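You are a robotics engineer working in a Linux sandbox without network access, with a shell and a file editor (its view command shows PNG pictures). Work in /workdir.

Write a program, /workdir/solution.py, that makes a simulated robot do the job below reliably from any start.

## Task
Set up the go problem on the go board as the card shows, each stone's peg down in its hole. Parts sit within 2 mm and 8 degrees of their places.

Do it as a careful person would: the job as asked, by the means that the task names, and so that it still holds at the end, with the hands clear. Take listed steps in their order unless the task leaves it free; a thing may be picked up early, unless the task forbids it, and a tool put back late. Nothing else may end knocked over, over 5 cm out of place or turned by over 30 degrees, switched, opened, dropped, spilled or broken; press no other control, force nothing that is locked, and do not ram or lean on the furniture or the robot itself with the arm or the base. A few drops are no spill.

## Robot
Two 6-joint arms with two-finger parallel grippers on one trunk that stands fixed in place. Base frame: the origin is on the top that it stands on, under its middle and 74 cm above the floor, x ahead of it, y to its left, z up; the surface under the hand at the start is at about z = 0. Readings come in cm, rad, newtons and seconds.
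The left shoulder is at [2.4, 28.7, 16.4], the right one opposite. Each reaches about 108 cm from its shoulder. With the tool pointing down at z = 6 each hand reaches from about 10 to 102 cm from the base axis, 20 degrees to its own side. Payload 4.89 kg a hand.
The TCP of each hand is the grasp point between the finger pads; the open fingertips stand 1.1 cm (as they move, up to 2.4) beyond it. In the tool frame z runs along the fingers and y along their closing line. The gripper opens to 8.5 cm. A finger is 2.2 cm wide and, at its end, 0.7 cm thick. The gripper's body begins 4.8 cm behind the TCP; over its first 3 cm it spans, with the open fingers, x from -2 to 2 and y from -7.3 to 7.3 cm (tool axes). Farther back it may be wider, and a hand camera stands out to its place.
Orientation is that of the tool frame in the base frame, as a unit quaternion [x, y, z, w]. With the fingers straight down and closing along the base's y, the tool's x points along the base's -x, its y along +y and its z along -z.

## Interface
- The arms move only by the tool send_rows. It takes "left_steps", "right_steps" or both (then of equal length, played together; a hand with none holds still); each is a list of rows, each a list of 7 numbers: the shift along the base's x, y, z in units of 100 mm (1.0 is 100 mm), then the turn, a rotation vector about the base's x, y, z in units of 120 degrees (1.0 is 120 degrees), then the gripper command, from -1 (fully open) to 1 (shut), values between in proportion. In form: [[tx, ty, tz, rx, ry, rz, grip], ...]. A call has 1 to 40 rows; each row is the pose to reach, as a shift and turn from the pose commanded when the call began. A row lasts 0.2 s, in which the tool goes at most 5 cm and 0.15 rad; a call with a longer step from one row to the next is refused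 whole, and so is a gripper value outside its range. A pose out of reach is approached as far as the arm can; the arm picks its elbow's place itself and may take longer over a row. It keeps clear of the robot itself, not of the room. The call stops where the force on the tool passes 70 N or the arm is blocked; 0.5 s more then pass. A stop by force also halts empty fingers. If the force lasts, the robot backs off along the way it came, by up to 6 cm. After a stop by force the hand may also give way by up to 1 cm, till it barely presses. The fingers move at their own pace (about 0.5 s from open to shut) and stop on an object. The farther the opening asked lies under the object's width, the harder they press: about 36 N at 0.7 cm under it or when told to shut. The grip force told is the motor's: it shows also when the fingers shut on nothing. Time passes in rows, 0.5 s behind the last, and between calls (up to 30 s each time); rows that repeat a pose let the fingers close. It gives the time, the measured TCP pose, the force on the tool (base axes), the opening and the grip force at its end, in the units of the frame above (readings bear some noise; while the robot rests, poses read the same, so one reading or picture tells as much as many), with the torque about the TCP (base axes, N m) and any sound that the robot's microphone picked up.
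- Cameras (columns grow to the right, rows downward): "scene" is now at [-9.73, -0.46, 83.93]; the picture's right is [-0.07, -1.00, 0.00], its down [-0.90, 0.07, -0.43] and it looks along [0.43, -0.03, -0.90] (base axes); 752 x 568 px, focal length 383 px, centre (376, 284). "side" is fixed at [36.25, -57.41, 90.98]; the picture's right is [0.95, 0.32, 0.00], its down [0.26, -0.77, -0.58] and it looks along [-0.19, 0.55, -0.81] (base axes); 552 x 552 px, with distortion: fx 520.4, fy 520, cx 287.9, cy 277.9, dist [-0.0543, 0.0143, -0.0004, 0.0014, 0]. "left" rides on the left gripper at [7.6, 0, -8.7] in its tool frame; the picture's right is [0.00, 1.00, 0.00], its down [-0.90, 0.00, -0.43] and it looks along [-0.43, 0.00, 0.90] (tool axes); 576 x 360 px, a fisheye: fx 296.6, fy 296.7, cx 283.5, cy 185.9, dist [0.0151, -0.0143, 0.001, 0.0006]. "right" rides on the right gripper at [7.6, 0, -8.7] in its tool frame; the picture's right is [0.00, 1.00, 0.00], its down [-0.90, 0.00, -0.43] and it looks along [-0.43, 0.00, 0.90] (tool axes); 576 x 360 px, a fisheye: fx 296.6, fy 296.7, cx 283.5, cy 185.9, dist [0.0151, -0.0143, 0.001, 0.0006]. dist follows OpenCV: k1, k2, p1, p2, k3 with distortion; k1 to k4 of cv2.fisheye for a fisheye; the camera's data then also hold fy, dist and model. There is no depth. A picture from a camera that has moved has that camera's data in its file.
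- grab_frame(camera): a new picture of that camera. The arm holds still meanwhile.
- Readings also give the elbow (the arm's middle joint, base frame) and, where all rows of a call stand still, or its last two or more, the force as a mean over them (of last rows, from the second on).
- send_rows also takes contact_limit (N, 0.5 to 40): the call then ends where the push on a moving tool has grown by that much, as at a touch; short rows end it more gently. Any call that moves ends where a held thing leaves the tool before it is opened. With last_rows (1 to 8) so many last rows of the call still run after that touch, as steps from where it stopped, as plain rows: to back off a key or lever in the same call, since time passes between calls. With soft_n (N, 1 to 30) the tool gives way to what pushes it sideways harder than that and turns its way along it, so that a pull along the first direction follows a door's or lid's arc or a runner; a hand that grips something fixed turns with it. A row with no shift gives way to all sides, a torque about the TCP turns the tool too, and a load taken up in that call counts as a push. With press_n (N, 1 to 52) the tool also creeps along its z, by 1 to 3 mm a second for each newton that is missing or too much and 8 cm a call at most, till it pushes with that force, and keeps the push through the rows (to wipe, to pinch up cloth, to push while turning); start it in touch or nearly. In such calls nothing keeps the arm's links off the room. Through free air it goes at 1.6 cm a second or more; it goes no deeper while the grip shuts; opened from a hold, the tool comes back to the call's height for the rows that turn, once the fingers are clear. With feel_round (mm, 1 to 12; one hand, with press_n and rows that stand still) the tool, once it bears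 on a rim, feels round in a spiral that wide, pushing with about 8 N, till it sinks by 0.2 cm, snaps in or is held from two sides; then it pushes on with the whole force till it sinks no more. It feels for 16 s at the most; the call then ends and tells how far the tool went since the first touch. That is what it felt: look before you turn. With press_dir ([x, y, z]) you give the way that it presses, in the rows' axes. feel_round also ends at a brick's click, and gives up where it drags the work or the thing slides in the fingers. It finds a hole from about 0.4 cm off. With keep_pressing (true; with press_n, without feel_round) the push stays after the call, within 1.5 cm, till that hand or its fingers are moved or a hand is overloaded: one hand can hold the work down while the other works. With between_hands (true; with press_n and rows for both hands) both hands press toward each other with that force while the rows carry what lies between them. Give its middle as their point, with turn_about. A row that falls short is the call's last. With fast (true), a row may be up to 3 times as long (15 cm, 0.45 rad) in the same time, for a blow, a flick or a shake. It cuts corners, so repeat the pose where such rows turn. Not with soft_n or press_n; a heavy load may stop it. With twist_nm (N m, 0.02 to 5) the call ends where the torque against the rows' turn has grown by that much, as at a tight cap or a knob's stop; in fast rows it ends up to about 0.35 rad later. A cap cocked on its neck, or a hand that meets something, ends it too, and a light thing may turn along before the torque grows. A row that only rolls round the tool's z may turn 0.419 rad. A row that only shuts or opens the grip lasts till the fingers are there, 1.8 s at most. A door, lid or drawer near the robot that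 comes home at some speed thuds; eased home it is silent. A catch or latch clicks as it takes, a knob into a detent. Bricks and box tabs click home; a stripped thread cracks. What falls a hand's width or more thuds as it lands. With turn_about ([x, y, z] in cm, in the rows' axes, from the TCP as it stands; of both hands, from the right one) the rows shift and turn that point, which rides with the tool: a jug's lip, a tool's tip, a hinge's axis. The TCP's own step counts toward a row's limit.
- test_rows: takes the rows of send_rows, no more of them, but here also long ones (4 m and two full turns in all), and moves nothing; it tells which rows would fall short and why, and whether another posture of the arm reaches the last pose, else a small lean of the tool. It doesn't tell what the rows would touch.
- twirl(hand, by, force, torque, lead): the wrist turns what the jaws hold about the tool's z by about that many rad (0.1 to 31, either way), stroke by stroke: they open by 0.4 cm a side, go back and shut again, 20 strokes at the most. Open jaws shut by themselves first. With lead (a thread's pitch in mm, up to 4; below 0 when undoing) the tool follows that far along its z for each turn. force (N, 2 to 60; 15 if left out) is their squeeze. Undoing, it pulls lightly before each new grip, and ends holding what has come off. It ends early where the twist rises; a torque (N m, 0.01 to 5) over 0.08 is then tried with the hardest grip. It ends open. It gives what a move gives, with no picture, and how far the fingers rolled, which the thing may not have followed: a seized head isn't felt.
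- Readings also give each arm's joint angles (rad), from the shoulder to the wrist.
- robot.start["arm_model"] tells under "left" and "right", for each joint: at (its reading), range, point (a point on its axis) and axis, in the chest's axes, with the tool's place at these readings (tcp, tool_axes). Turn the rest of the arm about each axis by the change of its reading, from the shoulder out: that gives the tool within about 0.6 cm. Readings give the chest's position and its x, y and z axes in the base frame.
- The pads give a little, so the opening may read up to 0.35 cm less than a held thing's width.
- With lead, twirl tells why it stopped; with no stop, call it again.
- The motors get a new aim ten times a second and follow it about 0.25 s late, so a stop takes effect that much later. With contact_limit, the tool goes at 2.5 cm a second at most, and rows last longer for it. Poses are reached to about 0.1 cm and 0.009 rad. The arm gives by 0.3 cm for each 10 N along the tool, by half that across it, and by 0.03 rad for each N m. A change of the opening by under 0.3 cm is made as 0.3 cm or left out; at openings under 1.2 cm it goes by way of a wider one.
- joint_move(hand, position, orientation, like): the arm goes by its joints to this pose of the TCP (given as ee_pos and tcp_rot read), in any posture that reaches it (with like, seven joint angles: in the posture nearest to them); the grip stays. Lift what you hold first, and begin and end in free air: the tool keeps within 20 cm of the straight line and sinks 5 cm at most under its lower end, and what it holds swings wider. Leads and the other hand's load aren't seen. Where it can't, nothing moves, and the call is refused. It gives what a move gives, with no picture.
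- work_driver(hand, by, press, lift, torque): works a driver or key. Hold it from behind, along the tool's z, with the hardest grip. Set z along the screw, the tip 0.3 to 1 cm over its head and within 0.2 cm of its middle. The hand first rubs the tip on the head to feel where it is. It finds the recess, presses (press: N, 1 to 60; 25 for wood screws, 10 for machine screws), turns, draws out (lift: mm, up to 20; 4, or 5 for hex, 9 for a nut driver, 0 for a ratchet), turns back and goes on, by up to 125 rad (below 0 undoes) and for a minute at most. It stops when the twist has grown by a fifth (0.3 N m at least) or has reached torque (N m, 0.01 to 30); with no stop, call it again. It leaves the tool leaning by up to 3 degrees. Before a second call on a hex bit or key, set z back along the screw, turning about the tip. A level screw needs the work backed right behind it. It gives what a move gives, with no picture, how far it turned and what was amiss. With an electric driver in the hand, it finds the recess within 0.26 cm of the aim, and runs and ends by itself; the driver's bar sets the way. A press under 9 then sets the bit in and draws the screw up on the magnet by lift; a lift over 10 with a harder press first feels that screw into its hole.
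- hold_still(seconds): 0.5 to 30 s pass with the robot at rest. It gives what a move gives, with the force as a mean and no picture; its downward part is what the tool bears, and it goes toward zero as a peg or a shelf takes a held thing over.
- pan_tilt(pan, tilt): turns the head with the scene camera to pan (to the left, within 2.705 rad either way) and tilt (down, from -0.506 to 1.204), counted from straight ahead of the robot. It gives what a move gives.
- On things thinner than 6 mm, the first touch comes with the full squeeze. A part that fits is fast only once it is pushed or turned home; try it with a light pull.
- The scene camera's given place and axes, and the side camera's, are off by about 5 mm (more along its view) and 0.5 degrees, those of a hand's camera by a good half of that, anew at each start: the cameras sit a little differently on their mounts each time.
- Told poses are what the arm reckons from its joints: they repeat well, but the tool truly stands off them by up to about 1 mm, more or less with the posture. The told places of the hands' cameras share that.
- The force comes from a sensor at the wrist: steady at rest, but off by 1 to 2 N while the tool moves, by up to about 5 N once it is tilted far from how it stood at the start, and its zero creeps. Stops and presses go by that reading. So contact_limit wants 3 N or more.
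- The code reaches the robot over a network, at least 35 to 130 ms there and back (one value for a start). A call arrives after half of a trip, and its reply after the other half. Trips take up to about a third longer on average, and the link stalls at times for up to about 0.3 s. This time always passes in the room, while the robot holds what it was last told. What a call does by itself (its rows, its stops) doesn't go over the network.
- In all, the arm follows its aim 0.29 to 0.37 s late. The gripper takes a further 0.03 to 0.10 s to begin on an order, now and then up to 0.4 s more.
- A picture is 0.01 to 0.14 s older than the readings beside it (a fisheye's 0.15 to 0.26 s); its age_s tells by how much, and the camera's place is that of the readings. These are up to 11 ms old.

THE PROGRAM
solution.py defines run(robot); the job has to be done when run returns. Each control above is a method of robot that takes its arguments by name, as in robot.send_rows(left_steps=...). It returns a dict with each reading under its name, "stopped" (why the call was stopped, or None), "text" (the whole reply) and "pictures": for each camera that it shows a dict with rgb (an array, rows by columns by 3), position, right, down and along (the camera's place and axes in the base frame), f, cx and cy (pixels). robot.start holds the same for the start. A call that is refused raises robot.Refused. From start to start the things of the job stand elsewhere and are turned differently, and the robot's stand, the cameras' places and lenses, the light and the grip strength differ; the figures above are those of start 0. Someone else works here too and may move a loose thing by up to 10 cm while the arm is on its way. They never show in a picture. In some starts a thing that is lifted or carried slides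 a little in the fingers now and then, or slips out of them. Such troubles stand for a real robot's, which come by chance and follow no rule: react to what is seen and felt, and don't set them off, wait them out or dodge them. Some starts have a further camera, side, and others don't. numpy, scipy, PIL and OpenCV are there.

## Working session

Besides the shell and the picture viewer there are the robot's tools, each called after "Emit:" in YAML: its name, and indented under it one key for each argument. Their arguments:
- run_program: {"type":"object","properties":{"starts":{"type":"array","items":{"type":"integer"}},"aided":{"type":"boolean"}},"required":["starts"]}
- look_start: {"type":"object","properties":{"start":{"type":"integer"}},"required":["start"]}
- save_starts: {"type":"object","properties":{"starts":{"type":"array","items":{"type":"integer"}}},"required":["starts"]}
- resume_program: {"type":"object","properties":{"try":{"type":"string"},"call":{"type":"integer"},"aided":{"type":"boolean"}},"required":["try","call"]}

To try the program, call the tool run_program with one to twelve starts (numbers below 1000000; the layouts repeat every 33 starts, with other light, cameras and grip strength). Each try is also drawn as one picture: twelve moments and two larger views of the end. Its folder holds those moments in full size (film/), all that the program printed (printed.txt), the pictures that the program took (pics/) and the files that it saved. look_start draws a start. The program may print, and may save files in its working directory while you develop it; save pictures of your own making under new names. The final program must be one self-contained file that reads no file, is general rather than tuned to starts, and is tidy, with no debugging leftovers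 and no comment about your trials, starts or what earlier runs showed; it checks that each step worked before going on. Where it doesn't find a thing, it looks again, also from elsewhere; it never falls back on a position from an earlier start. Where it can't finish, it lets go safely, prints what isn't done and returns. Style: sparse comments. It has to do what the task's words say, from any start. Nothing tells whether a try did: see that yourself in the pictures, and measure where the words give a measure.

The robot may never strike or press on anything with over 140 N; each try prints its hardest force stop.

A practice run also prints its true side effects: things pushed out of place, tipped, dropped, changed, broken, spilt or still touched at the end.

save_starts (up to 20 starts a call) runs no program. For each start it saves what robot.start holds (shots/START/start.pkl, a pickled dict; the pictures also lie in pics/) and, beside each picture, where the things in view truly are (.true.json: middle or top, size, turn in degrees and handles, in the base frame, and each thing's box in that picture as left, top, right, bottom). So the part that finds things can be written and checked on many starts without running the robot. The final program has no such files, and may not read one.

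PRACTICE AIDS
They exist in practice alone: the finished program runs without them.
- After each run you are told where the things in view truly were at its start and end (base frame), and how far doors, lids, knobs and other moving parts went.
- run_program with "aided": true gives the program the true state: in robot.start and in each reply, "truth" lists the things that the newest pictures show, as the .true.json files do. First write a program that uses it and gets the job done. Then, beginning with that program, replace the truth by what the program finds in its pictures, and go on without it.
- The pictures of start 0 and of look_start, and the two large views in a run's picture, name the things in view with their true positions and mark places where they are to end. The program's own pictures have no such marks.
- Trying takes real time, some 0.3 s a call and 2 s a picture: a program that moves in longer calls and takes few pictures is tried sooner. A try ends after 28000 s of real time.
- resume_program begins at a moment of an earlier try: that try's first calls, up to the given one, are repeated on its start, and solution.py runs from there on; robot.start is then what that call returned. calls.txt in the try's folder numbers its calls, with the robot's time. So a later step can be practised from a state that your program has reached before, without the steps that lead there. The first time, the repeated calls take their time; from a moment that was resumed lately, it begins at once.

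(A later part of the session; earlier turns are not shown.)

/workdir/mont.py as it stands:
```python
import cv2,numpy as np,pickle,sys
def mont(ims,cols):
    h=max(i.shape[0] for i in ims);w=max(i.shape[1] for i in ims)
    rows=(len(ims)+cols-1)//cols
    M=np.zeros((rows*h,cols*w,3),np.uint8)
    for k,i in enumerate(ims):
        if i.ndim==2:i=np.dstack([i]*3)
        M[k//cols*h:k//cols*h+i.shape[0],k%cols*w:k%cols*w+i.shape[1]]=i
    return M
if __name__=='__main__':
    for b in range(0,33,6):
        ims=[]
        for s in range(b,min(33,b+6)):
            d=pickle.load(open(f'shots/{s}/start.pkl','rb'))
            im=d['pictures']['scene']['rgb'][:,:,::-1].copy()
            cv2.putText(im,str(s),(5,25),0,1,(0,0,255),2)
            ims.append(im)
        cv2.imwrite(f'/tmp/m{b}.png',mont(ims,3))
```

```bash
cd /workdir; grep -v '^go' runs/007_start12/printed.txt | grep -E '^\S+ \S+ (0|90|-90) |stopped' | sed 's/left hand would fall short//; s/no clear posture reaches the last pose from here/NP/; s/the arm would meet//' | cut -c1-130 | head -38; python3 -c "
import cv2,glob,pickle
from mont import mont
L=pickle.load(open('runs/007_start12/log.pkl','rb'))
ims=[cv2.resize(l['pic']['rgb'][:,:,::-1],(864,540)) for l in L]
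ims=[(255*(i/255.)**0.6).astype('uint8') for i in ims]
cv2.imwrite('/tmp/a.png',mont(ims,2))
"
```

```text
{'stopped': None, 'text': 'every row is in reach', 'every row is in reach': '', 'pictures': {}}
26 42 0 0 : row 3 (row 3:  the robot's body; short by 3.5 cm and 0.0 rad; NP; it does with the tool turned by [-0.192, 0.192, 0.0]
26 42 90 0 : row 3 (row 3:  the robot's body; short by 3.5 cm and 0.0 rad; NP; it does with the tool turned by [-0.175, 0.192, 0.0
26 42 -90 0 : row 3 (row 3:  the robot's body; short by 3.3 cm and 0.0 rad; NP; it does with the tool turned by [0.0, 0.262, 0.0] 
24 42 0 0 : row 2, 3 (row 2:  the robot's body; short by 6.0 cm and 0.0 rad; NP; it does with the tool turned by [-0.192, 0.192, 0
24 42 90 0 : row 2, 3 (row 2:  the robot's body; short by 2.8 cm and 0.07 rad; NP; it does with the tool turned by [-0.175, 0.192,
24 42 -90 0 : row 2, 3 (row 2:  the robot's body; short by 4.8 cm and 0.122 rad; NP; it does with the tool turned by [0.0, 0.262, 
22 42 0 0 : row 2, 3 (row 2:  the robot's body; short by 8.8 cm and 0.0 rad; NP; it does with the tool turned by [-0.367, 0.367, 0
22 42 90 0 : row 2, 3 (row 2:  the robot's body; short by 6.2 cm and 0.157 rad; NP; it does with the tool turned by [-0.367, 0.384
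22 42 -90 0 : row 2, 3 (row 2:  the robot's body; short by 7.6 cm and 0.192 rad; NP; it does with the tool turned by [0.262, 0.0, 
19.5 44 0 0 : row 2, 3 (row 2:  the robot's body; short by 12.5 cm and 0.0 rad; NP; it does with the tool turned by [0.0, 0.524, 0
19.5 44 90 0 : row 2, 3 (row 2:  the robot's body; short by 10.0 cm and 0.244 rad; NP)
19.5 44 -90 0 : row 2, 3 (row 2:  the robot's body; short by 11.2 cm and 0.262 rad; NP)
20 28 0 0 : row 2, 3 (row 2:  the robot's body; short by 2.2 cm and 0.0 rad; NP; it does with the tool turned by [0.192, 0.192, 0.
20 28 90 0 : row 2, 3 (row 2:  the robot's body; short by 0.9 cm and 0.035 rad; NP; it does with the tool turned by [0.0, 0.262, 0
20 28 -90 0 : row 2, 3 (row 2:  the robot's body; short by 0.9 cm and 0.035 rad; NP; it does with the tool turned by [0.0, 0.262, 
17 26 0 0 : row 2, 3 (row 2:  the robot's body; short by 2.7 cm and 0.0 rad; NP; it does with the tool turned by [0.192, 0.192, 0.
17 26 90 0 : row 2, 3 (row 2:  the robot's body; short by 1.4 cm and 0.052 rad; NP; it does with the tool turned by [0.0, 0.262, 0
17 26 -90 0 : row 2, 3 (row 2:  the robot's body; short by 1.4 cm and 0.052 rad; NP; it does with the tool turned by [0.0, 0.262, 
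15 32 0 0 : row 2, 3 (row 2:  the robot's body; short by 8.2 cm and 0.0 rad; NP)
15 32 90 0 : row 2, 3 (row 2:  the robot's body; short by 7.2 cm and 0.209 rad; NP; it does with the tool turned by [0.384, 0.367,
15 32 -90 0 : row 2, 3 (row 2:  the robot's body; short by 7.1 cm and 0.192 rad; NP; it does with the tool turned by [0.367, 0.367
14 20 0 0 : row 3 (row 3:  the robot's body; short by 0.9 cm and 0.0 rad; NP; it does with the tool turned by [0.0, 0.262, 0.0] ra
14 20 90 0 : row 3 (row 3:  the robot's body; short by 0.9 cm and 0.0 rad; NP; it does with the tool turned by [0.0, -0.262, 0.0] 
14 20 -90 0 : row 3 (row 3:  the robot's body; short by 0.8 cm and 0.0 rad; NP; it does with the tool turned by [0.0, 0.262, 0.0] 
10 16 0 0 every row is in reach
10 16 90 0 every row is in reach
10 16 -90 0 every row is in reach
12 0 0 0 every row is in reach
12 0 90 0 every row is in reach
12 0 -90 0 every row is in reach
10 0 0 0 : row 3 (row 3:  the robot's body; short by 2.3 cm and 0.0 rad; NP; it does with the tool turned by [-0.262, 0.0, 0.0] ra
10 0 90 0 every row is in reach
10 0 -90 0 every row is in reach
14 -20 0 0 : row 2, 3 (row 2:  the other arm; short by 5.4 cm and 0.0 rad; NP; it does with the tool turned by [-0.524, 0.0, 0.0] 
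14 -20 90 0 : row 2, 3 (row 2:  the other arm; short by 8.9 cm and 0.175 rad; NP)
14 -20 -90 0 : row 2, 3 (row 2:  the other arm; short by 4.7 cm and 0.087 rad; NP; it does with the tool turned by [-0.524, 0.0, 0
16 -30 0 0 : row 2, 3 (row 2:  the other arm; short by 12.1 cm and 0.0 rad; NP)
```

View /tmp/a.png

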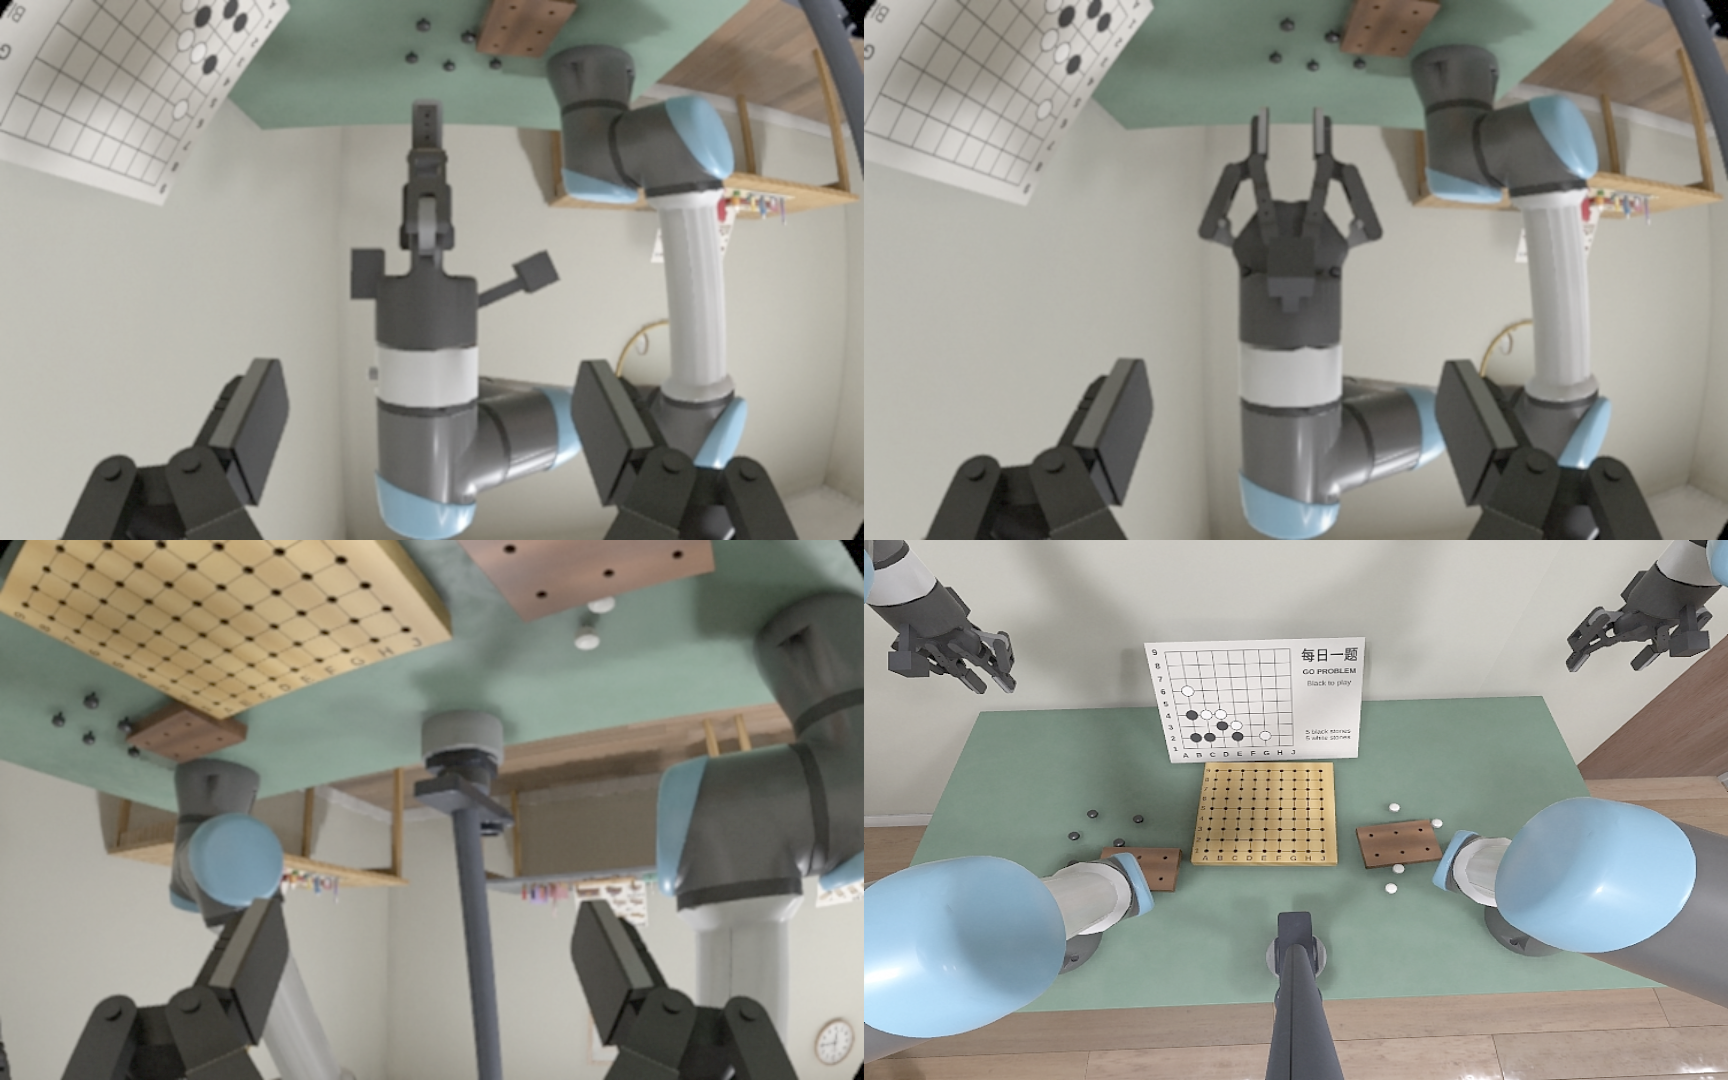

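```bash
cd /workdir; cat > dev/p1_geom.py <<'E'
"""Sets up the go problem shown on the card, peg by peg, on the go board.

Lengths are in cm and angles in rad, in the robot's base frame.
"""
import itertools
from dataclasses import dataclass, field
from typing import NamedTuple

import cv2
import numpy as np
from scipy import ndimage, optimize
from scipy.spatial.transform import Rotation

DEG = np.pi / 180
UP = np.array([0.0, 0.0, 1.0])

LINES, PITCH, HOLE_RADIUS = 9, 2.8, 0.48
BOARD_SIZE = (27.8, 27.8, 2.8)
RACK_SIZE = (15.0, 10.0, 2.4)
CARD_SIZE = (19.3, 42.0, 26.5)

# A stone is placed by the middle of its head's rim; heights count from there, away from the peg.
HEAD_RADIUS, PEG_RADIUS = 1.05, 0.3
HEAD_TOP, HEAD_BOTTOM, PEG_END = 0.8, -0.4, -1.3
HEAD_PROFILE = ((-0.4, 0.97), (-0.32, 1.05), (0.32, 1.05), (0.62, 0.85), (0.8, 0.55))
PEG_PROFILE = ((-1.3, 0.2), (-1.18, 0.3), (-0.4, 0.3))
UPRIGHT, LEANING, LYING, INVERTED = 0.0, 49 * DEG, 90 * DEG, 180 * DEG

FINGER_HALF_WIDTH = 1.1
CAMERA_IN_TOOL = np.array([7.6, 0.0, -8.7])


class Failure(Exception):
    """A step did not work out; the caller looks again or tries another way."""


def unit(v):
    return v / np.linalg.norm(v, axis=-1, keepdims=True)


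def wrap(angle, period=2 * np.pi):
    return (angle + period / 2) % period - period / 2


def heading(yaw):
    return np.stack([np.cos(yaw), np.sin(yaw), np.zeros_like(yaw)], axis=-1)


def turn(yaw):
    c, s = np.cos(yaw), np.sin(yaw)
    return np.array([[c, -s, 0.0], [s, c, 0.0], [0.0, 0.0, 1.0]])


def leaning(yaw, tilt):
    """The upward unit vector that leans by tilt toward the heading yaw."""
    tilt = np.asarray(tilt)[..., None]
    return np.sin(tilt) * heading(yaw) + np.cos(tilt) * UP


def tool_axes(yaw, pitch):
    """Tool frame with a level closing line; a positive pitch puts the camera on the upper side."""
    y, z = heading(yaw + np.pi / 2), -leaning(yaw, pitch)
    return np.stack([np.cross(y, z), y, z], axis=-1)


class Pose(NamedTuple):
    at: np.ndarray
    yaw: float
    pitch: float = 0.0

    @property
    def axes(self):
        return tool_axes(self.yaw, self.pitch)

    @property
    def camera(self):
        return self.at + self.axes @ CAMERA_IN_TOOL

    def shifted(self, by):
        return self._replace(at=self.at + by)

    def as_row(self):
        return np.array([*self.at, self.yaw, self.pitch])


def box_distance(excess):
    return np.linalg.norm(np.maximum(excess, 0), axis=-1) + np.minimum(excess.max(axis=-1), 0)


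@dataclass(eq=False)
class Block:
    """A box that stands on the table; at is the middle of its foot."""
    at: np.ndarray
    yaw: float
    size: tuple

    @property
    def top(self):
        return self.at[2] + self.size[2]

    def local(self, points):
        return (points - self.at) @ turn(self.yaw)

    def world(self, points):
        return np.asarray(points) @ turn(self.yaw).T + self.at

    def distance(self, points):
        half = np.array(self.size) / 2
        return box_distance(np.abs(self.local(points) - half * UP) - half)

    def covers(self, points, margin=0.0):
        return (np.abs(self.local(points)[..., :2]) <= np.array(self.size[:2]) / 2 + margin).all(axis=-1)


class Board(Block):
    """Its x runs along the letters, its y along the numbers."""

    def hole(self, cell):
        flat = (np.asarray(cell, float) - (LINES - 1) / 2) * PITCH
        return self.world(np.concatenate([flat, np.full_like(flat[..., :1], self.size[2])], axis=-1))

    def cell_at(self, points):
        return self.local(points)[..., :2] / PITCH + (LINES - 1) / 2


class Card(Block):
    """A tent card; its printed face looks along its -x."""

    @property
    def slope(self):
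        return np.arctan2(self.size[0] / 2, self.size[2])

    @property
    def face_height(self):
        return np.hypot(self.size[0] / 2, self.size[2])

    def face(self, right, up):
        """The point so far right of the middle of the face's lower edge, and so far up the face."""
        right, up = np.broadcast_arrays(right, up)
        return self.world(np.stack([up * np.sin(self.slope) - self.size[0] / 2, -right, up * np.cos(self.slope)], -1))

    def distance(self, points):
        x, y, z = np.moveaxis(np.abs(self.local(points)), -1, 0)
        off_face = (x - self.size[0] / 2) * np.cos(self.slope) + z * np.sin(self.slope)
        return np.maximum(np.maximum(off_face, z - self.size[2]), y - self.size[1] / 2)


def rest_height(tilt):
    return max(r * np.sin(tilt) - h * np.cos(tilt) for h, r in HEAD_PROFILE + PEG_PROFILE)


@dataclass(eq=False)
class Stone:
    colour: str
    at: np.ndarray
    tilt: float = UPRIGHT
    yaw: float = 0.0
    floor: float = 0.0
    measured: bool = False
    attempts: int = 0
    views: list = field(default_factory=list, repr=False)

    @property
    def axis(self):
        return leaning(self.yaw, self.tilt)

    def distance(self, points):
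        offset = points - self.at
        if not self.measured:
            return np.linalg.norm(offset, axis=-1) - 1.3
        along = offset @ self.axis
        across = np.linalg.norm(offset - along[..., None] * self.axis, axis=-1)
        head = np.stack([across - HEAD_RADIUS, np.maximum(along - HEAD_TOP, HEAD_BOTTOM - along)], -1)
        peg = np.stack([across - PEG_RADIUS, np.maximum(along, PEG_END - along)], -1)
        return np.minimum(box_distance(head), box_distance(peg))


def fingertip(opening):
    """How far the fingertips stand beyond the TCP."""
    return float(np.interp(opening, [2.1, 3.0, 4.0, 6.0, 8.5], [2.44, 2.37, 2.27, 1.92, 1.1]))


def finger_points(opening):
    """Points on the pads and their backs, in the tool frame."""
    pad = itertools.product(np.linspace(-1, 1, 5) * FINGER_HALF_WIDTH, (0.0, 0.7), (0, 0.6, 1.3, 2.1, 2.9, 3.8))
    back = itertools.product((-0.8, 0.0, 0.8), (1.35,), (0.55, 1.3, 2.1, 2.9, 3.8))
    one = np.array([*pad, *back]) * [1, 1, -1] + [0, opening / 2, fingertip(opening)]
    return np.vstack([one, one * [1, -1, 1]])


def hand_spheres(opening):
    """Spheres (x, y, z, radius) round the linkage, body and camera, in the tool frame."""
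    half, tip = opening / 2, fingertip(opening)
    knuckle = 4.4 + 0.17 * opening
    linkage = np.array([(0.3 * side, half + 1.5, tip - 4.9, 1.5) for side in (-1, 1)]
                       + [(0.8 * side, half / 2 + 0.9, tip / 2 - 6.0, 1.5) for side in (-1, 1)]
                       + [(0, (half + 1.9 + knuckle) / 2, tip / 2 - 6.0, 1.5), (0, knuckle, -6.7, 1.7), (0, 2.0, -7.5, 2.8)])
    body = [(0, 0, z, 4.1) for z in (-12.0, -15.0, -18.0, -21.0, -24.0, -26.5)]
    extras = [(2.0, 0, -10.6, 2.2), (8.2, 0, -9.8, 2.2), (5.2, 0, -11.2, 1.4), (-4.7, 0, -9.6, 2.2), (-4.7, 0, -11.2, 2.2)]
    return np.vstack([linkage, linkage * [1, -1, 1, 1], body, extras])


def in_world(rows, points):
    """Tool-frame points at each of the poses (x, y, z, yaw, pitch)."""
    return rows[:, None, :3] + np.einsum('nij,kj->nki', tool_axes(rows[:, 3], rows[:, 4]), points)


def sphere_gap(a, b):
    apart = np.linalg.norm(a[..., :, None, :3] - b[..., None, :, :3], axis=-1)
    return (apart - a[..., :, None, 3] - b[..., None, :, 3]).min(axis=(-1, -2))


class Posture(NamedTuple):
    reachable: np.ndarray
    wrist_turn: np.ndarray
    root: np.ndarray
    limb: np.ndarray
    hand: np.ndarray

    @property
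    def spheres(self):
        return np.concatenate([self.root, self.limb, self.hand], axis=1)


class ArmModel:
    """Elbow-up inverse kinematics, with the links as spheres."""

    def __init__(self, model, chest):
        points, axes = np.array(model['point']) + chest, np.array(model['axis'])
        self.base, self.side = points[0], np.sign(points[0][1])
        across = axes[1]
        self.upper, self.fore = (np.linalg.norm(np.cross(points[k] - points[k - 1], across)) for k in (3, 4))
        self.upper_offset, self.offset = (abs((points[k] - self.base) @ across) for k in (1, 5))
        self.wrist = abs((points[6] - points[5]) @ axes[5])
        self.tool = abs((model['tcp'] + chest - points[5]) @ axes[6])
        self.turn_limit = model['range'][6][1] - 0.06

    def posture(self, rows, opening):
        axes = tool_axes(rows[:, 3], rows[:, 4])
        z = axes[:, :, 2]
        centre = rows[:, :3] - self.tool * z
        out = centre - self.base
        radius = np.hypot(out[:, 0], out[:, 1])
        swing = np.arctan2(out[:, 1], out[:, 0]) + self.side * np.arcsin(np.minimum(self.offset / radius, 1))
        ahead, normal = heading(swing), heading(swing + np.pi / 2)
        inner = -self.side * normal
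        link = np.cross(z, normal)
        bend = np.linalg.norm(link, axis=1)
        link /= np.maximum(bend, 1e-6)[:, None]
        corner = centre - self.wrist * link
        end = corner - self.offset * inner
        run, rise = ((end - self.base) * ahead).sum(axis=1), end[:, 2] - self.base[2]
        span = np.hypot(run, rise)
        cosine = (self.upper ** 2 + span ** 2 - self.fore ** 2) / (2 * self.upper * span)
        lean = np.arctan2(run, rise) - np.arccos(np.clip(cosine, -1, 1))
        elbow = self.base + self.upper * leaning(swing, lean)
        back = -axes[:, :, 0]
        wrist_turn = np.arctan2((np.cross(back, link) * z).sum(axis=1), (back * link).sum(axis=1))
        reachable = ((radius > self.offset + 3) & (span > 16) & (span < self.upper + self.fore - 1.2) & (bend > 0.35)
                     & (lean > -1.55) & (np.abs(wrist_turn) < self.turn_limit))

        def chain(a, b, count, r):
            points = np.linspace(*np.broadcast_arrays(a, b, centre)[:2], count, axis=1)
            return np.concatenate([points, np.full((len(rows), count, 1), r)], axis=2)

        shoulder, joint = self.base + self.upper_offset * inner, elbow + self.upper_offset * inner
        root = [chain(self.base * [1, 1, 0], self.base * [1, 1, 0.1], 2, 7.6), chain(self.base - 9 * UP, self.base + UP, 3, 6.4),
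                chain(self.base + 6 * inner, shoulder + 1.5 * inner, 3, 6.4), chain(shoulder, joint, 9, 4.9)]
        limb = [chain(elbow, joint + inner, 4, 6.3), chain(elbow, end, 9, 4.3), chain(end - inner, corner, 4, 4.3),
                chain(corner - 2 * link, centre, 4, 4.3)]
        spheres = hand_spheres(opening)
        hand = np.concatenate([in_world(rows, spheres[:, :3]), np.tile(spheres[:, 3:], (len(rows), 1, 1))], axis=2)
        return Posture(reachable, wrist_turn, np.concatenate(root, axis=1), np.concatenate(limb, axis=1), hand)


MAST = np.array([(-1, 0, 1, 5.8), (4.5, 0, 8, 3.2), (0, 0, 8, 3.6)] + [(-0.12 * z, 0, z, 2.6) for z in range(12, 84, 4)])


class Table:
    """What is known to stand on the table."""

    def __init__(self):
        self.board = self.card = None
        self.racks, self.stones = [], []

    @property
    def blocks(self):
        return [block for block in [self.board, *self.racks] if block]

    def distance(self, points, without=None):
        """Distance to the nearest thing on the table, the table itself aside."""
        nearest = np.full(points.shape[:-1], 50.0)
        for thing in self.blocks + ([self.card] if self.card else []):
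            nearest = np.minimum(nearest, thing.distance(points))
        for stone in self.stones:
            near = np.abs(points - stone.at).max(axis=-1) < 8
            if stone is not without and near.any():
                nearest[near] = np.minimum(nearest[near], stone.distance(points[near]))
        return nearest

    def floor_at(self, point, margin=0.0):
        return max([block.top for block in self.blocks if block.covers(point, margin)], default=0.0)

E
cat > dev/p3_motion.py <<'E'

class Hand:
    """One arm: where it is, and straight moves."""

    def __init__(self, rig, name):
        self.rig, self.name = rig, name
        self.model = ArmModel(rig.reading['arm_model'][name], np.array(rig.reading['chest position']))
        self.mount = np.zeros(6)
        self.calibrated = False
        self.aim = self.frame
        self.grip = self.opening

    def read(self, what):
        return np.array(self.rig.reading[f'{self.name}_{what}'], float)

    @property
    def opening(self):
        return float(self.read('opening'))

    @property
    def frame(self):
        return self.read('ee_pos'), Rotation.from_quat(self.read('tcp_rot'))

    @property
    def pose(self):
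        at, rotation = self.frame
        axes = rotation.as_matrix()
        yaw = np.arctan2(-axes[0, 1], axes[1, 1])
        return Pose(at, yaw, np.arctan2(-axes[:, 2] @ heading(yaw), -axes[2, 2]))

    @property
    def other(self):
        return next(hand for hand in self.rig.hands if hand is not self)

    def spheres(self, pose=None):
        return self.model.posture((pose or self.pose).as_row()[None], self.opening).spheres[0]

    def steps(self, rows):
        at, rotation = self.aim
        turns = (Rotation.from_matrix(tool_axes(rows[:, 3], rows[:, 4])) * rotation.inv()).as_rotvec()
        grip = np.full((len(rows), 1), np.clip(1 - self.grip / 4.25, -1, 1))
        return {f'{self.name}_steps': np.hstack([(rows[:, :3] - at) / 10, turns / (120 * DEG), grip]).tolist()}

    def follow(self, rows, settle=2, **options):
        """Plays the poses; tells why the arm stopped early, if it did."""
        rows = np.vstack([rows] + [rows[-1:]] * settle)
        while len(rows):
            turned = (Rotation.from_matrix(tool_axes(rows[:, 3], rows[:, 4])) * self.aim[1].inv()).magnitude()
            count = min([40, len(rows), *np.flatnonzero(turned > 2.9)[:1]])
            part, rows = rows[:count], rows[count:]
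            self.rig.reading = self.rig.robot.send_rows(**self.steps(part), **options)
            self.aim = part[-1, :3], Rotation.from_matrix(tool_axes(*part[-1, 3:]))
            at, rotation = self.frame
            stopped = self.rig.reading['stopped']
            if np.linalg.norm(at - self.aim[0]) > 0.6 or (rotation * self.aim[1].inv()).magnitude() > 0.04:
                stopped = stopped or 'the arm fell short'
            if stopped:
                self.aim = at, rotation
                return stopped
        return None

    def line(self, goal, step=4.0, **options):
        start = self.pose
        goal = goal._replace(yaw=start.yaw + wrap(goal.yaw - start.yaw))
        return self.follow(sample_path([start, goal], step), **options)

    def set_opening(self, opening):
        self.grip = opening
        self.rig.reading = self.rig.robot.send_rows(**{f'{self.name}_steps': [[0, 0, 0, 0, 0, 0, 1 - opening / 4.25]]})


def sample_path(poses, step=4.0, turn_step=0.13):
    """Rows along straight lines through the poses, the first left out."""
    rows = []
    for a, b in zip(poses, poses[1:]):
        count = max(1, np.linalg.norm(b.at - a.at) / step, np.hypot(b.yaw - a.yaw, b.pitch - a.pitch) / turn_step)
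        rows.extend(np.linspace(a.as_row(), b.as_row(), int(np.ceil(count)) + 1)[1:])
    return np.array(rows)


class Rig:
    """Both arms, moved clear of each other and of what is on the table."""

    def __init__(self, robot, table):
        self.robot, self.table, self.reading = robot, table, robot.start
        self.hands = [Hand(self, name) for name in ('left', 'right')]

    def body_gap(self, hand, rows, opening, idle=None):
        """Room left round the arm and the hand's body at each pose; negative where it cannot go."""
        posture = hand.model.posture(rows, opening)
        moving = np.concatenate([posture.limb, posture.hand], axis=1)
        centres, radii = moving[..., :3], moving[..., 3]
        gaps = [(np.minimum(self.table.distance(centres), centres[..., 2]) - radii).min(axis=1) - 0.3,
                sphere_gap(posture.hand, posture.root) - 0.5, sphere_gap(moving, MAST) - 0.3,
                sphere_gap(posture.spheres, hand.other.spheres(idle)) - 1.5]
        if self.table.card:
            gaps.append((self.table.card.distance(centres) - radii).min(axis=1) - 2.0)
        return np.where(posture.reachable, np.min(gaps, axis=0), -1.0)

    def finger_gap(self, rows, opening, without=None):
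        points = in_world(rows, finger_points(opening))
        return np.minimum(self.table.distance(points, without), points[..., 2]).min(axis=1)

    def routes(self, hand, start, goal):
        """Ways from one pose to another, the plainest first."""
        base = hand.model.base

        def eased(pose, lift):
            out = (pose.at - base) * [1, 1, 0]
            radius = np.linalg.norm(out)
            at = pose.at + out * (np.clip(radius, 32, 62) / radius - 1)
            return pose._replace(at=at + lift * UP)

        here, there = hand.model.posture(np.array([start.as_row(), goal.as_row()]), hand.opening).wrist_turn
        expected = start.yaw + there - here
        goal = goal._replace(yaw=expected + wrap(goal.yaw - expected))
        level = max(start.at[2], goal.at[2])
        over_start, over_goal = (pose.shifted((level - pose.at[2]) * UP) for pose in (start, goal))
        hub = Pose(np.array([32.0, 0.3 * base[1], max(level, 22.0)]), (start.yaw + goal.yaw) / 2)
        yield [start, goal]
        yield [start, over_start, over_goal, goal]
        for lift in (0, 6, 15, 28):
            up, down = over_start.shifted(lift * UP), over_goal.shifted(lift * UP)
            out, back = eased(over_start, lift), eased(over_goal, lift)
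            for via in ([up, down], [back], [out], [out, back], [up, back, down], [up, out, back, down],
                        [out, out._replace(pitch=0.0), back._replace(pitch=0.0), back],
                        [up, hub, down], [out, hub, back], [up, out, hub, back, down]):
                yield [start, *via, goal]

    def route(self, hand, goal, hang=0.0):
        """Rows that lead to the goal with the fingers, and what hangs from them, well clear."""
        start = hand.pose
        ends = np.array([start.as_row(), goal.as_row()])
        body_room = min(0.0, self.body_gap(hand, ends[:1], hand.opening)[0] - 0.05)
        finger_room = min(1.0 + hang, self.finger_gap(ends, hand.opening).min() - 0.05)
        asked = 0
        for poses in self.routes(hand, start, goal):
            poses = [a for a, b in zip(poses, poses[1:]) if np.abs(a.as_row() - b.as_row()).max() > 0.02] + poses[-1:]
            poses = poses if len(poses) > 1 else [start, poses[0]]
            rows = sample_path(poses, 1.5, 0.1)
            wrist = hand.model.posture(rows, hand.opening).wrist_turn
            if (np.abs(np.diff(wrist)).max(initial=0) < 1 and self.body_gap(hand, rows, hand.opening).min() >= body_room
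                    and self.finger_gap(rows, hand.opening).min() >= finger_room):
                if self.in_reach(hand, sample_path(poses, 12.0, 0.6)):
                    return sample_path(poses)
                asked += 1
                if asked == 5:
                    break
        return None

    def in_reach(self, hand, rows):
        try:
            return 'short' not in self.robot.test_rows(**hand.steps(rows))['text']
        except self.robot.Refused:
            return False

    def move(self, hand, goal, hang=0.0):
        rows = self.route(hand, goal, hang)
        if rows is None:
            raise Failure(f'no way for the {hand.name} hand')
        stopped = hand.follow(rows)
        if stopped:
            raise Failure(stopped)

    @staticmethod
    def parking(hand, swing=25 * DEG):
        """A high, folded pose with the arm swung outward by so much."""
        model = hand.model
        yaw = model.side * swing
        at = model.base + 36 * heading(yaw) + model.offset * heading(yaw - model.side * np.pi / 2)
        return Pose(np.array([at[0], at[1], 44.0]), yaw)

    def park(self, hand, swing=25 * DEG):
        goal = self.parking(hand, swing)
        if np.linalg.norm(hand.pose.at - goal.at) > 1:
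            self.move(hand, goal)

E
cat > dev/gather.py <<'E'
import pickle, time
def run(robot):
    table=Table(); rig=Rig(robot,table); log=[]; truth={}
    def note(r):
        for t in r.get('truth') or []:
            truth[(t['name'],tuple(np.round(np.array(t['centre'])/1.5)))]=t
    def pic(cam,tag,**kw):
        r=robot.grab_frame(camera=cam); note(r)
        log.append(dict(tag=tag,cam=cam,pic=r['pictures'][cam],read={k:v for k,v in rig.reading.items() if k not in('pictures','truth')},truth=r.get('truth'),**kw))
        return r
    note(robot.start)
    L,R=rig.hands
    for h in rig.hands: h.line(h.pose.shifted((42-h.pose.at[2])*UP),settle=0)
    order=sorted(rig.hands,key=lambda h:-h.pose.at[1]*h.model.side)
    for h in order: rig.park(h)
    pic('scene','scene')
    def build():
        table.racks=[];table.stones=[]
        for t in truth.values():
            at=np.array([*t['centre'][:2],0.]); yaw=t['yaw']*DEG
            if t['name']=='go board': table.board=Board(at,yaw,BOARD_SIZE)
            if 'card' in t['name']: table.card=Card(at,yaw+np.pi/2,CARD_SIZE)
            if 'rack' in t['name']: table.racks.append(Block(at,yaw,RACK_SIZE))
            if 'go stone' in t['name']: table.stones.append(Stone(t['name'][:5],np.array(t['centre']),t['tilt']*DEG))
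    build()
    rng=np.random.default_rng(int(abs(table.board.at[0]*100)))
    def go(h,pose,tag,**kw):
        try:
            t0=time.time(); rig.move(h,pose); pic(h.name,tag,**kw); return True
        except Failure as e: print('fail',tag,h.name,pose,e)
    for h in rig.hands:
        s=h.model.side; c=table.board.at
        go(h,Pose(c+[0,0,27],0,15*DEG),'over')
        build()
        if s>0 and table.card:
            p=Pose(np.zeros(3),table.card.yaw,-40*DEG); look=p.axes@[-0.43,0,0.9]
            p=p._replace(at=table.card.face(-5.,17.)-35*look-p.camera)
            go(h,p,'card')
        for yaw,pitch in ((-100,0),(0,25),(80,0)):
            go(h,Pose(c+[0,0,11],s*yaw*DEG,pitch*DEG),'calib')
        h.set_opening(8.5)
        go(h,Pose(np.array([22,s*14,30.]),s*90*DEG,10*DEG),'survey')
        go(h,Pose(np.array([38,s*34,30.]),s*150*DEG,0*DEG),'survey')
        go(h,Pose(np.array([34,s*50,30.]),s*170*DEG,0*DEG),'survey')
        build()
        h.set_opening(3.5)
        mine=[t for t in table.stones if t.at[1]*s>0]
        def nearrack(t): return min(b.distance(t.at) for b in table.blocks)
        mine.sort(key=lambda t:(t.tilt==0 and t.at[2]<2,nearrack(t)))
        for t in mine[:2]:
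            yaws=np.arange(-180,180,15)*DEG
            ok=[]
            for pitch in (0,15,-15,30,-30):
                ps=[Pose(t.at+4.5*UP-tool_axes(y,pitch*DEG)[:,2]*2.2,y,pitch*DEG) for y in yaws]
                g=rig.body_gap(h,np.array([p.as_row() for p in ps]),3.5)
                ok+=[p for p,v in zip(ps,g) if v>0]
                if len(ok)>8: break
            if not ok: print('no view',t); continue
            ch=[ok[rng.integers(len(ok))]]
            for k in range(2):
                ch.append(max(ok,key=lambda p:min(min(np.linalg.norm(p.camera-q.camera) for q in ch),11)-0.5*abs(wrap(p.yaw-ch[-1].yaw))))
            for p in ch: go(h,p,'stone',target=t.at)
        rig.park(h)
    pickle.dump(dict(log=log,truth=list(truth.values()),start={k:v for k,v in robot.start.items() if k!='pictures'}),open('log.pkl','wb'))
E
cat dev/p1_geom.py dev/p3_motion.py dev/gather.py > solution.py
python3 - <<'E'
import sys; sys.path.insert(0,'/workdir')
from solution import *
d=pickle.load(open('shots/0/start.pkl','rb'))
class R: start=d
rig=Rig(R,Table())
for h in rig.hands:
    m=h.model; print(vars(m)); P=m.posture(h.pose.as_row()[None],8.5); print(h.pose,P.reachable,P.wrist_turn,P.limb[0,0],d[h.name+'_elbow'],d[h.name+'_joint angles'], rig.parking(h))
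E
```

```text
{'base': array([ 5.99, 42.  , 16.4 ]), 'side': np.float64(1.0), 'upper': np.float64(42.502367338593764), 'fore': np.float64(39.20269247990518), 'upper_offset': np.float64(13.798091), 'offset': np.float64(13.402679), 'wrist': np.float64(9.99179), 'tool': np.float64(24.205762999999997), 'turn_limit': 2.99433}
Pose(at=array([54.08, 14.91, 35.03]), yaw=np.float64(-1.999999999997334e-06), pitch=np.float64(-0.0020000053333197334)) [ True] [0.26797318] [10.145186   40.85906905 58.68337658  6.3       ] [9.92, 40.2, 58.69] [0.267, 0.101, 0.0, 1.457, 1.559, 1.571, 0.267] Pose(at=array([44.28129723, 45.06730508, 44.        ]), yaw=np.float64(0.4363323129985824), pitch=0.0)
{'base': array([  5.99, -42.  ,  16.4 ]), 'side': np.float64(-1.0), 'upper': np.float64(42.50185447721488), 'fore': np.float64(39.20271747438084), 'upper_offset': np.float64(13.805155000000001), 'offset': np.float64(13.398765), 'wrist': np.float64(10.001175), 'tool': np.float64(24.204279999999997), 'turn_limit': 2.99433}
Pose(at=array([ 56.7 , -24.95,  28.32]), yaw=np.float64(-0.0019999993333337336), pitch=np.float64(0.0)) [ True] [-0.07321031] [  9.07666291 -41.77982549  58.78905129   6.3       ] [9.0, -41.11, 58.78] [0.072, 0.072, 0.0, 1.66, 1.731, 1.571, 0.072] Pose(at=array([ 44.27964311, -45.07085237,  44.        ]), yaw=np.float64(-0.4363323129985824), pitch=0.0)
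```

Emit:
run_program:
  starts: [15]
  aided: true

```text
start 15: the program ran to its end; ended at 107 s after 102 calls; force stops 0; side effects: none; picture: runs/008_start15/film.png
truly, at the start (base frame, cm): go board middle [33.4, 4.5, 1.4], turned -89.0 degrees; black go stone middle [37.6, 22.7, 1.1], turned -123.0 degrees; black go stone middle [33.8, 29.1, 1.1], turned 71.0 degrees; black go stone middle [36.8, 33.0, 1.1], turned 14.0 degrees; black go stone middle [25.7, 21.2, 1.0], turned 10.0 degrees; black go stone middle [13.0, 20.0, 1.1], turned -121.0 degrees; white go stone middle [30.3, -10.4, 0.8], turned 6.0 degrees; white go stone middle [18.2, -14.0, 1.1], turned 45.0 degrees; white go stone middle [14.4, -25.4, 1.1], turned -143.0 degrees; white go stone middle [15.1, -5.8, 1.1], turned 114.0 degrees; white go stone middle [36.2, -14.9, 1.1], turned -173.0 degrees; go problem card middle [59.3, 2.5, 13.3], turned -90.0 degrees; stone rack middle [24.1, 34.9, 1.2], turned -77.0 degrees; stone rack middle [26.6, -24.8, 1.2], turned -93.0 degrees
truly, at the end (base frame, cm): go board middle [33.4, 4.5, 1.4], turned -89.0 degrees; black go stone middle [37.6, 22.7, 1.1], turned -123.0 degrees; black go stone middle [33.8, 29.1, 1.1], turned 71.0 degrees; black go stone middle [36.8, 33.0, 1.1], turned 14.0 degrees; black go stone middle [25.7, 21.2, 1.0], turned 10.0 degrees; black go stone middle [13.0, 20.0, 1.1], turned -121.0 degrees; white go stone middle [30.3, -10.4, 0.8], turned 6.0 degrees; white go stone middle [18.2, -14.0, 1.1], turned 45.0 degrees; white go stone middle [14.4, -25.4, 1.1], turned -143.0 degrees; white go stone middle [15.1, -5.8, 1.1], turned 114.0 degrees; white go stone middle [36.2, -14.9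, 1.1], turned -173.0 degrees
fail stone left Pose(at=array([25.7, 21.2,  7.7]), yaw=np.float64(-2.356194490192345), pitch=0.0) no way for the left hand
fail stone right Pose(at=array([ 30.3, -10.4,   7.5]), yaw=np.float64(2.356194490192345), pitch=0.0) no way for the right hand
fail stone right Pose(at=array([15.1, -5.8,  7.8]), yaw=np.float64(-2.6179938779914944), pitch=0.0) no way for the right hand
```

```bash
cd /workdir; cat > dev/show.py <<'E'
import cv2,glob,pickle,sys
sys.path.insert(0,'/workdir')
from mont import mont
D=pickle.load(open(sys.argv[1]+'/log.pkl','rb'))
ims=[]
for k,l in enumerate(D['log']):
    if len(sys.argv)>2 and l['tag'] not in sys.argv[2:]: continue
    c=cv2.resize(l['pic']['rgb'][:,:,::-1],(480,300),interpolation=cv2.INTER_AREA); cv2.putText(c,f"{k} {l['cam']} {l['tag']}",(5,20),0,.7,(0,0,255),2); ims.append(c)
cv2.imwrite('/tmp/a.png',mont(ims,4))
E
python3 dev/show.py runs/008_start15 scene over card calib survey; cat runs/008_start15/printed.txt
```

```text
fail stone left Pose(at=array([25.7, 21.2,  7.7]), yaw=np.float64(-2.356194490192345), pitch=0.0) no way for the left hand
fail stone right Pose(at=array([ 30.3, -10.4,   7.5]), yaw=np.float64(2.356194490192345), pitch=0.0) no way for the right hand
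fail stone right Pose(at=array([15.1, -5.8,  7.8]), yaw=np.float64(-2.6179938779914944), pitch=0.0) no way for the right hand
```

View /tmp/a.png

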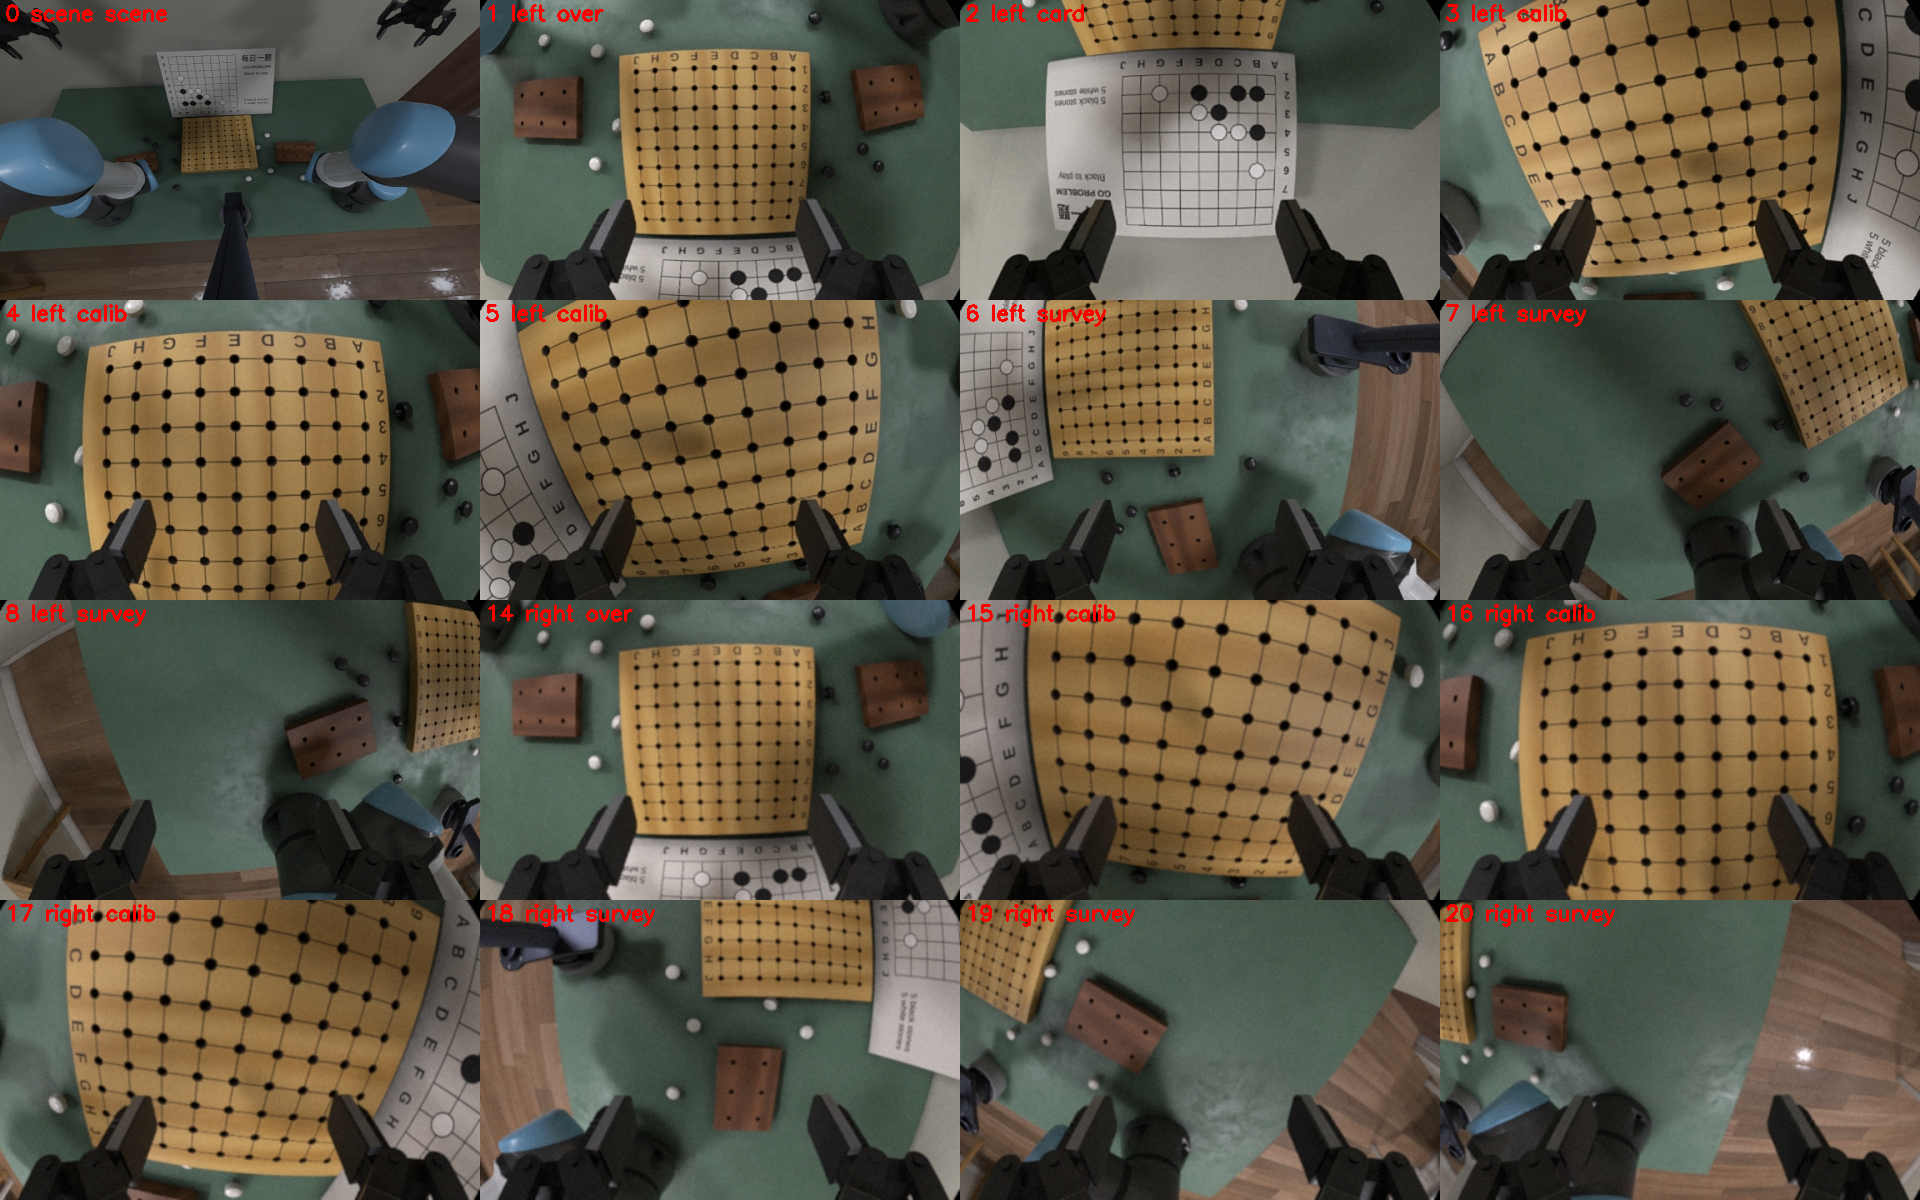

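```bash
cd /workdir; python3 - <<'E'
s=open('dev/p3_motion.py').read()
s=s.replace("""        grip = np.full(""","""        for k in range(1, len(turns)):
            if np.linalg.norm(turns[k] - turns[k - 1]) > np.pi:
                turns[k] -= 2 * np.pi * unit(turns[k])
        grip = np.full(""")
open('dev/p3_motion.py','w').write(s)
s=open('dev/gather.py').read()
s=s.replace("""        go(h,Pose(np.array([22,s*14,30.]),s*90*DEG,10*DEG),'survey')
        go(h,Pose(np.array([38,s*34,30.]),s*150*DEG,0*DEG),'survey')
        go(h,Pose(np.array([34,s*50,30.]),s*170*DEG,0*DEG),'survey')
""","""        go(h,Pose(np.array([22,s*16,26.]),s*90*DEG,15*DEG),'survey')
        go(h,Pose(np.array([33,s*42,26.]),s*0*DEG,20*DEG),'survey')
""")
s=s.replace("for t in mine[:2]:","for t in mine[:2 if len(mine)>1 and mine[0].tilt else 1]:")
open('dev/gather.py','w').write(s)
E
cat dev/p1_geom.py dev/p3_motion.py dev/gather.py > solution.py
```

```text
(no output)
```

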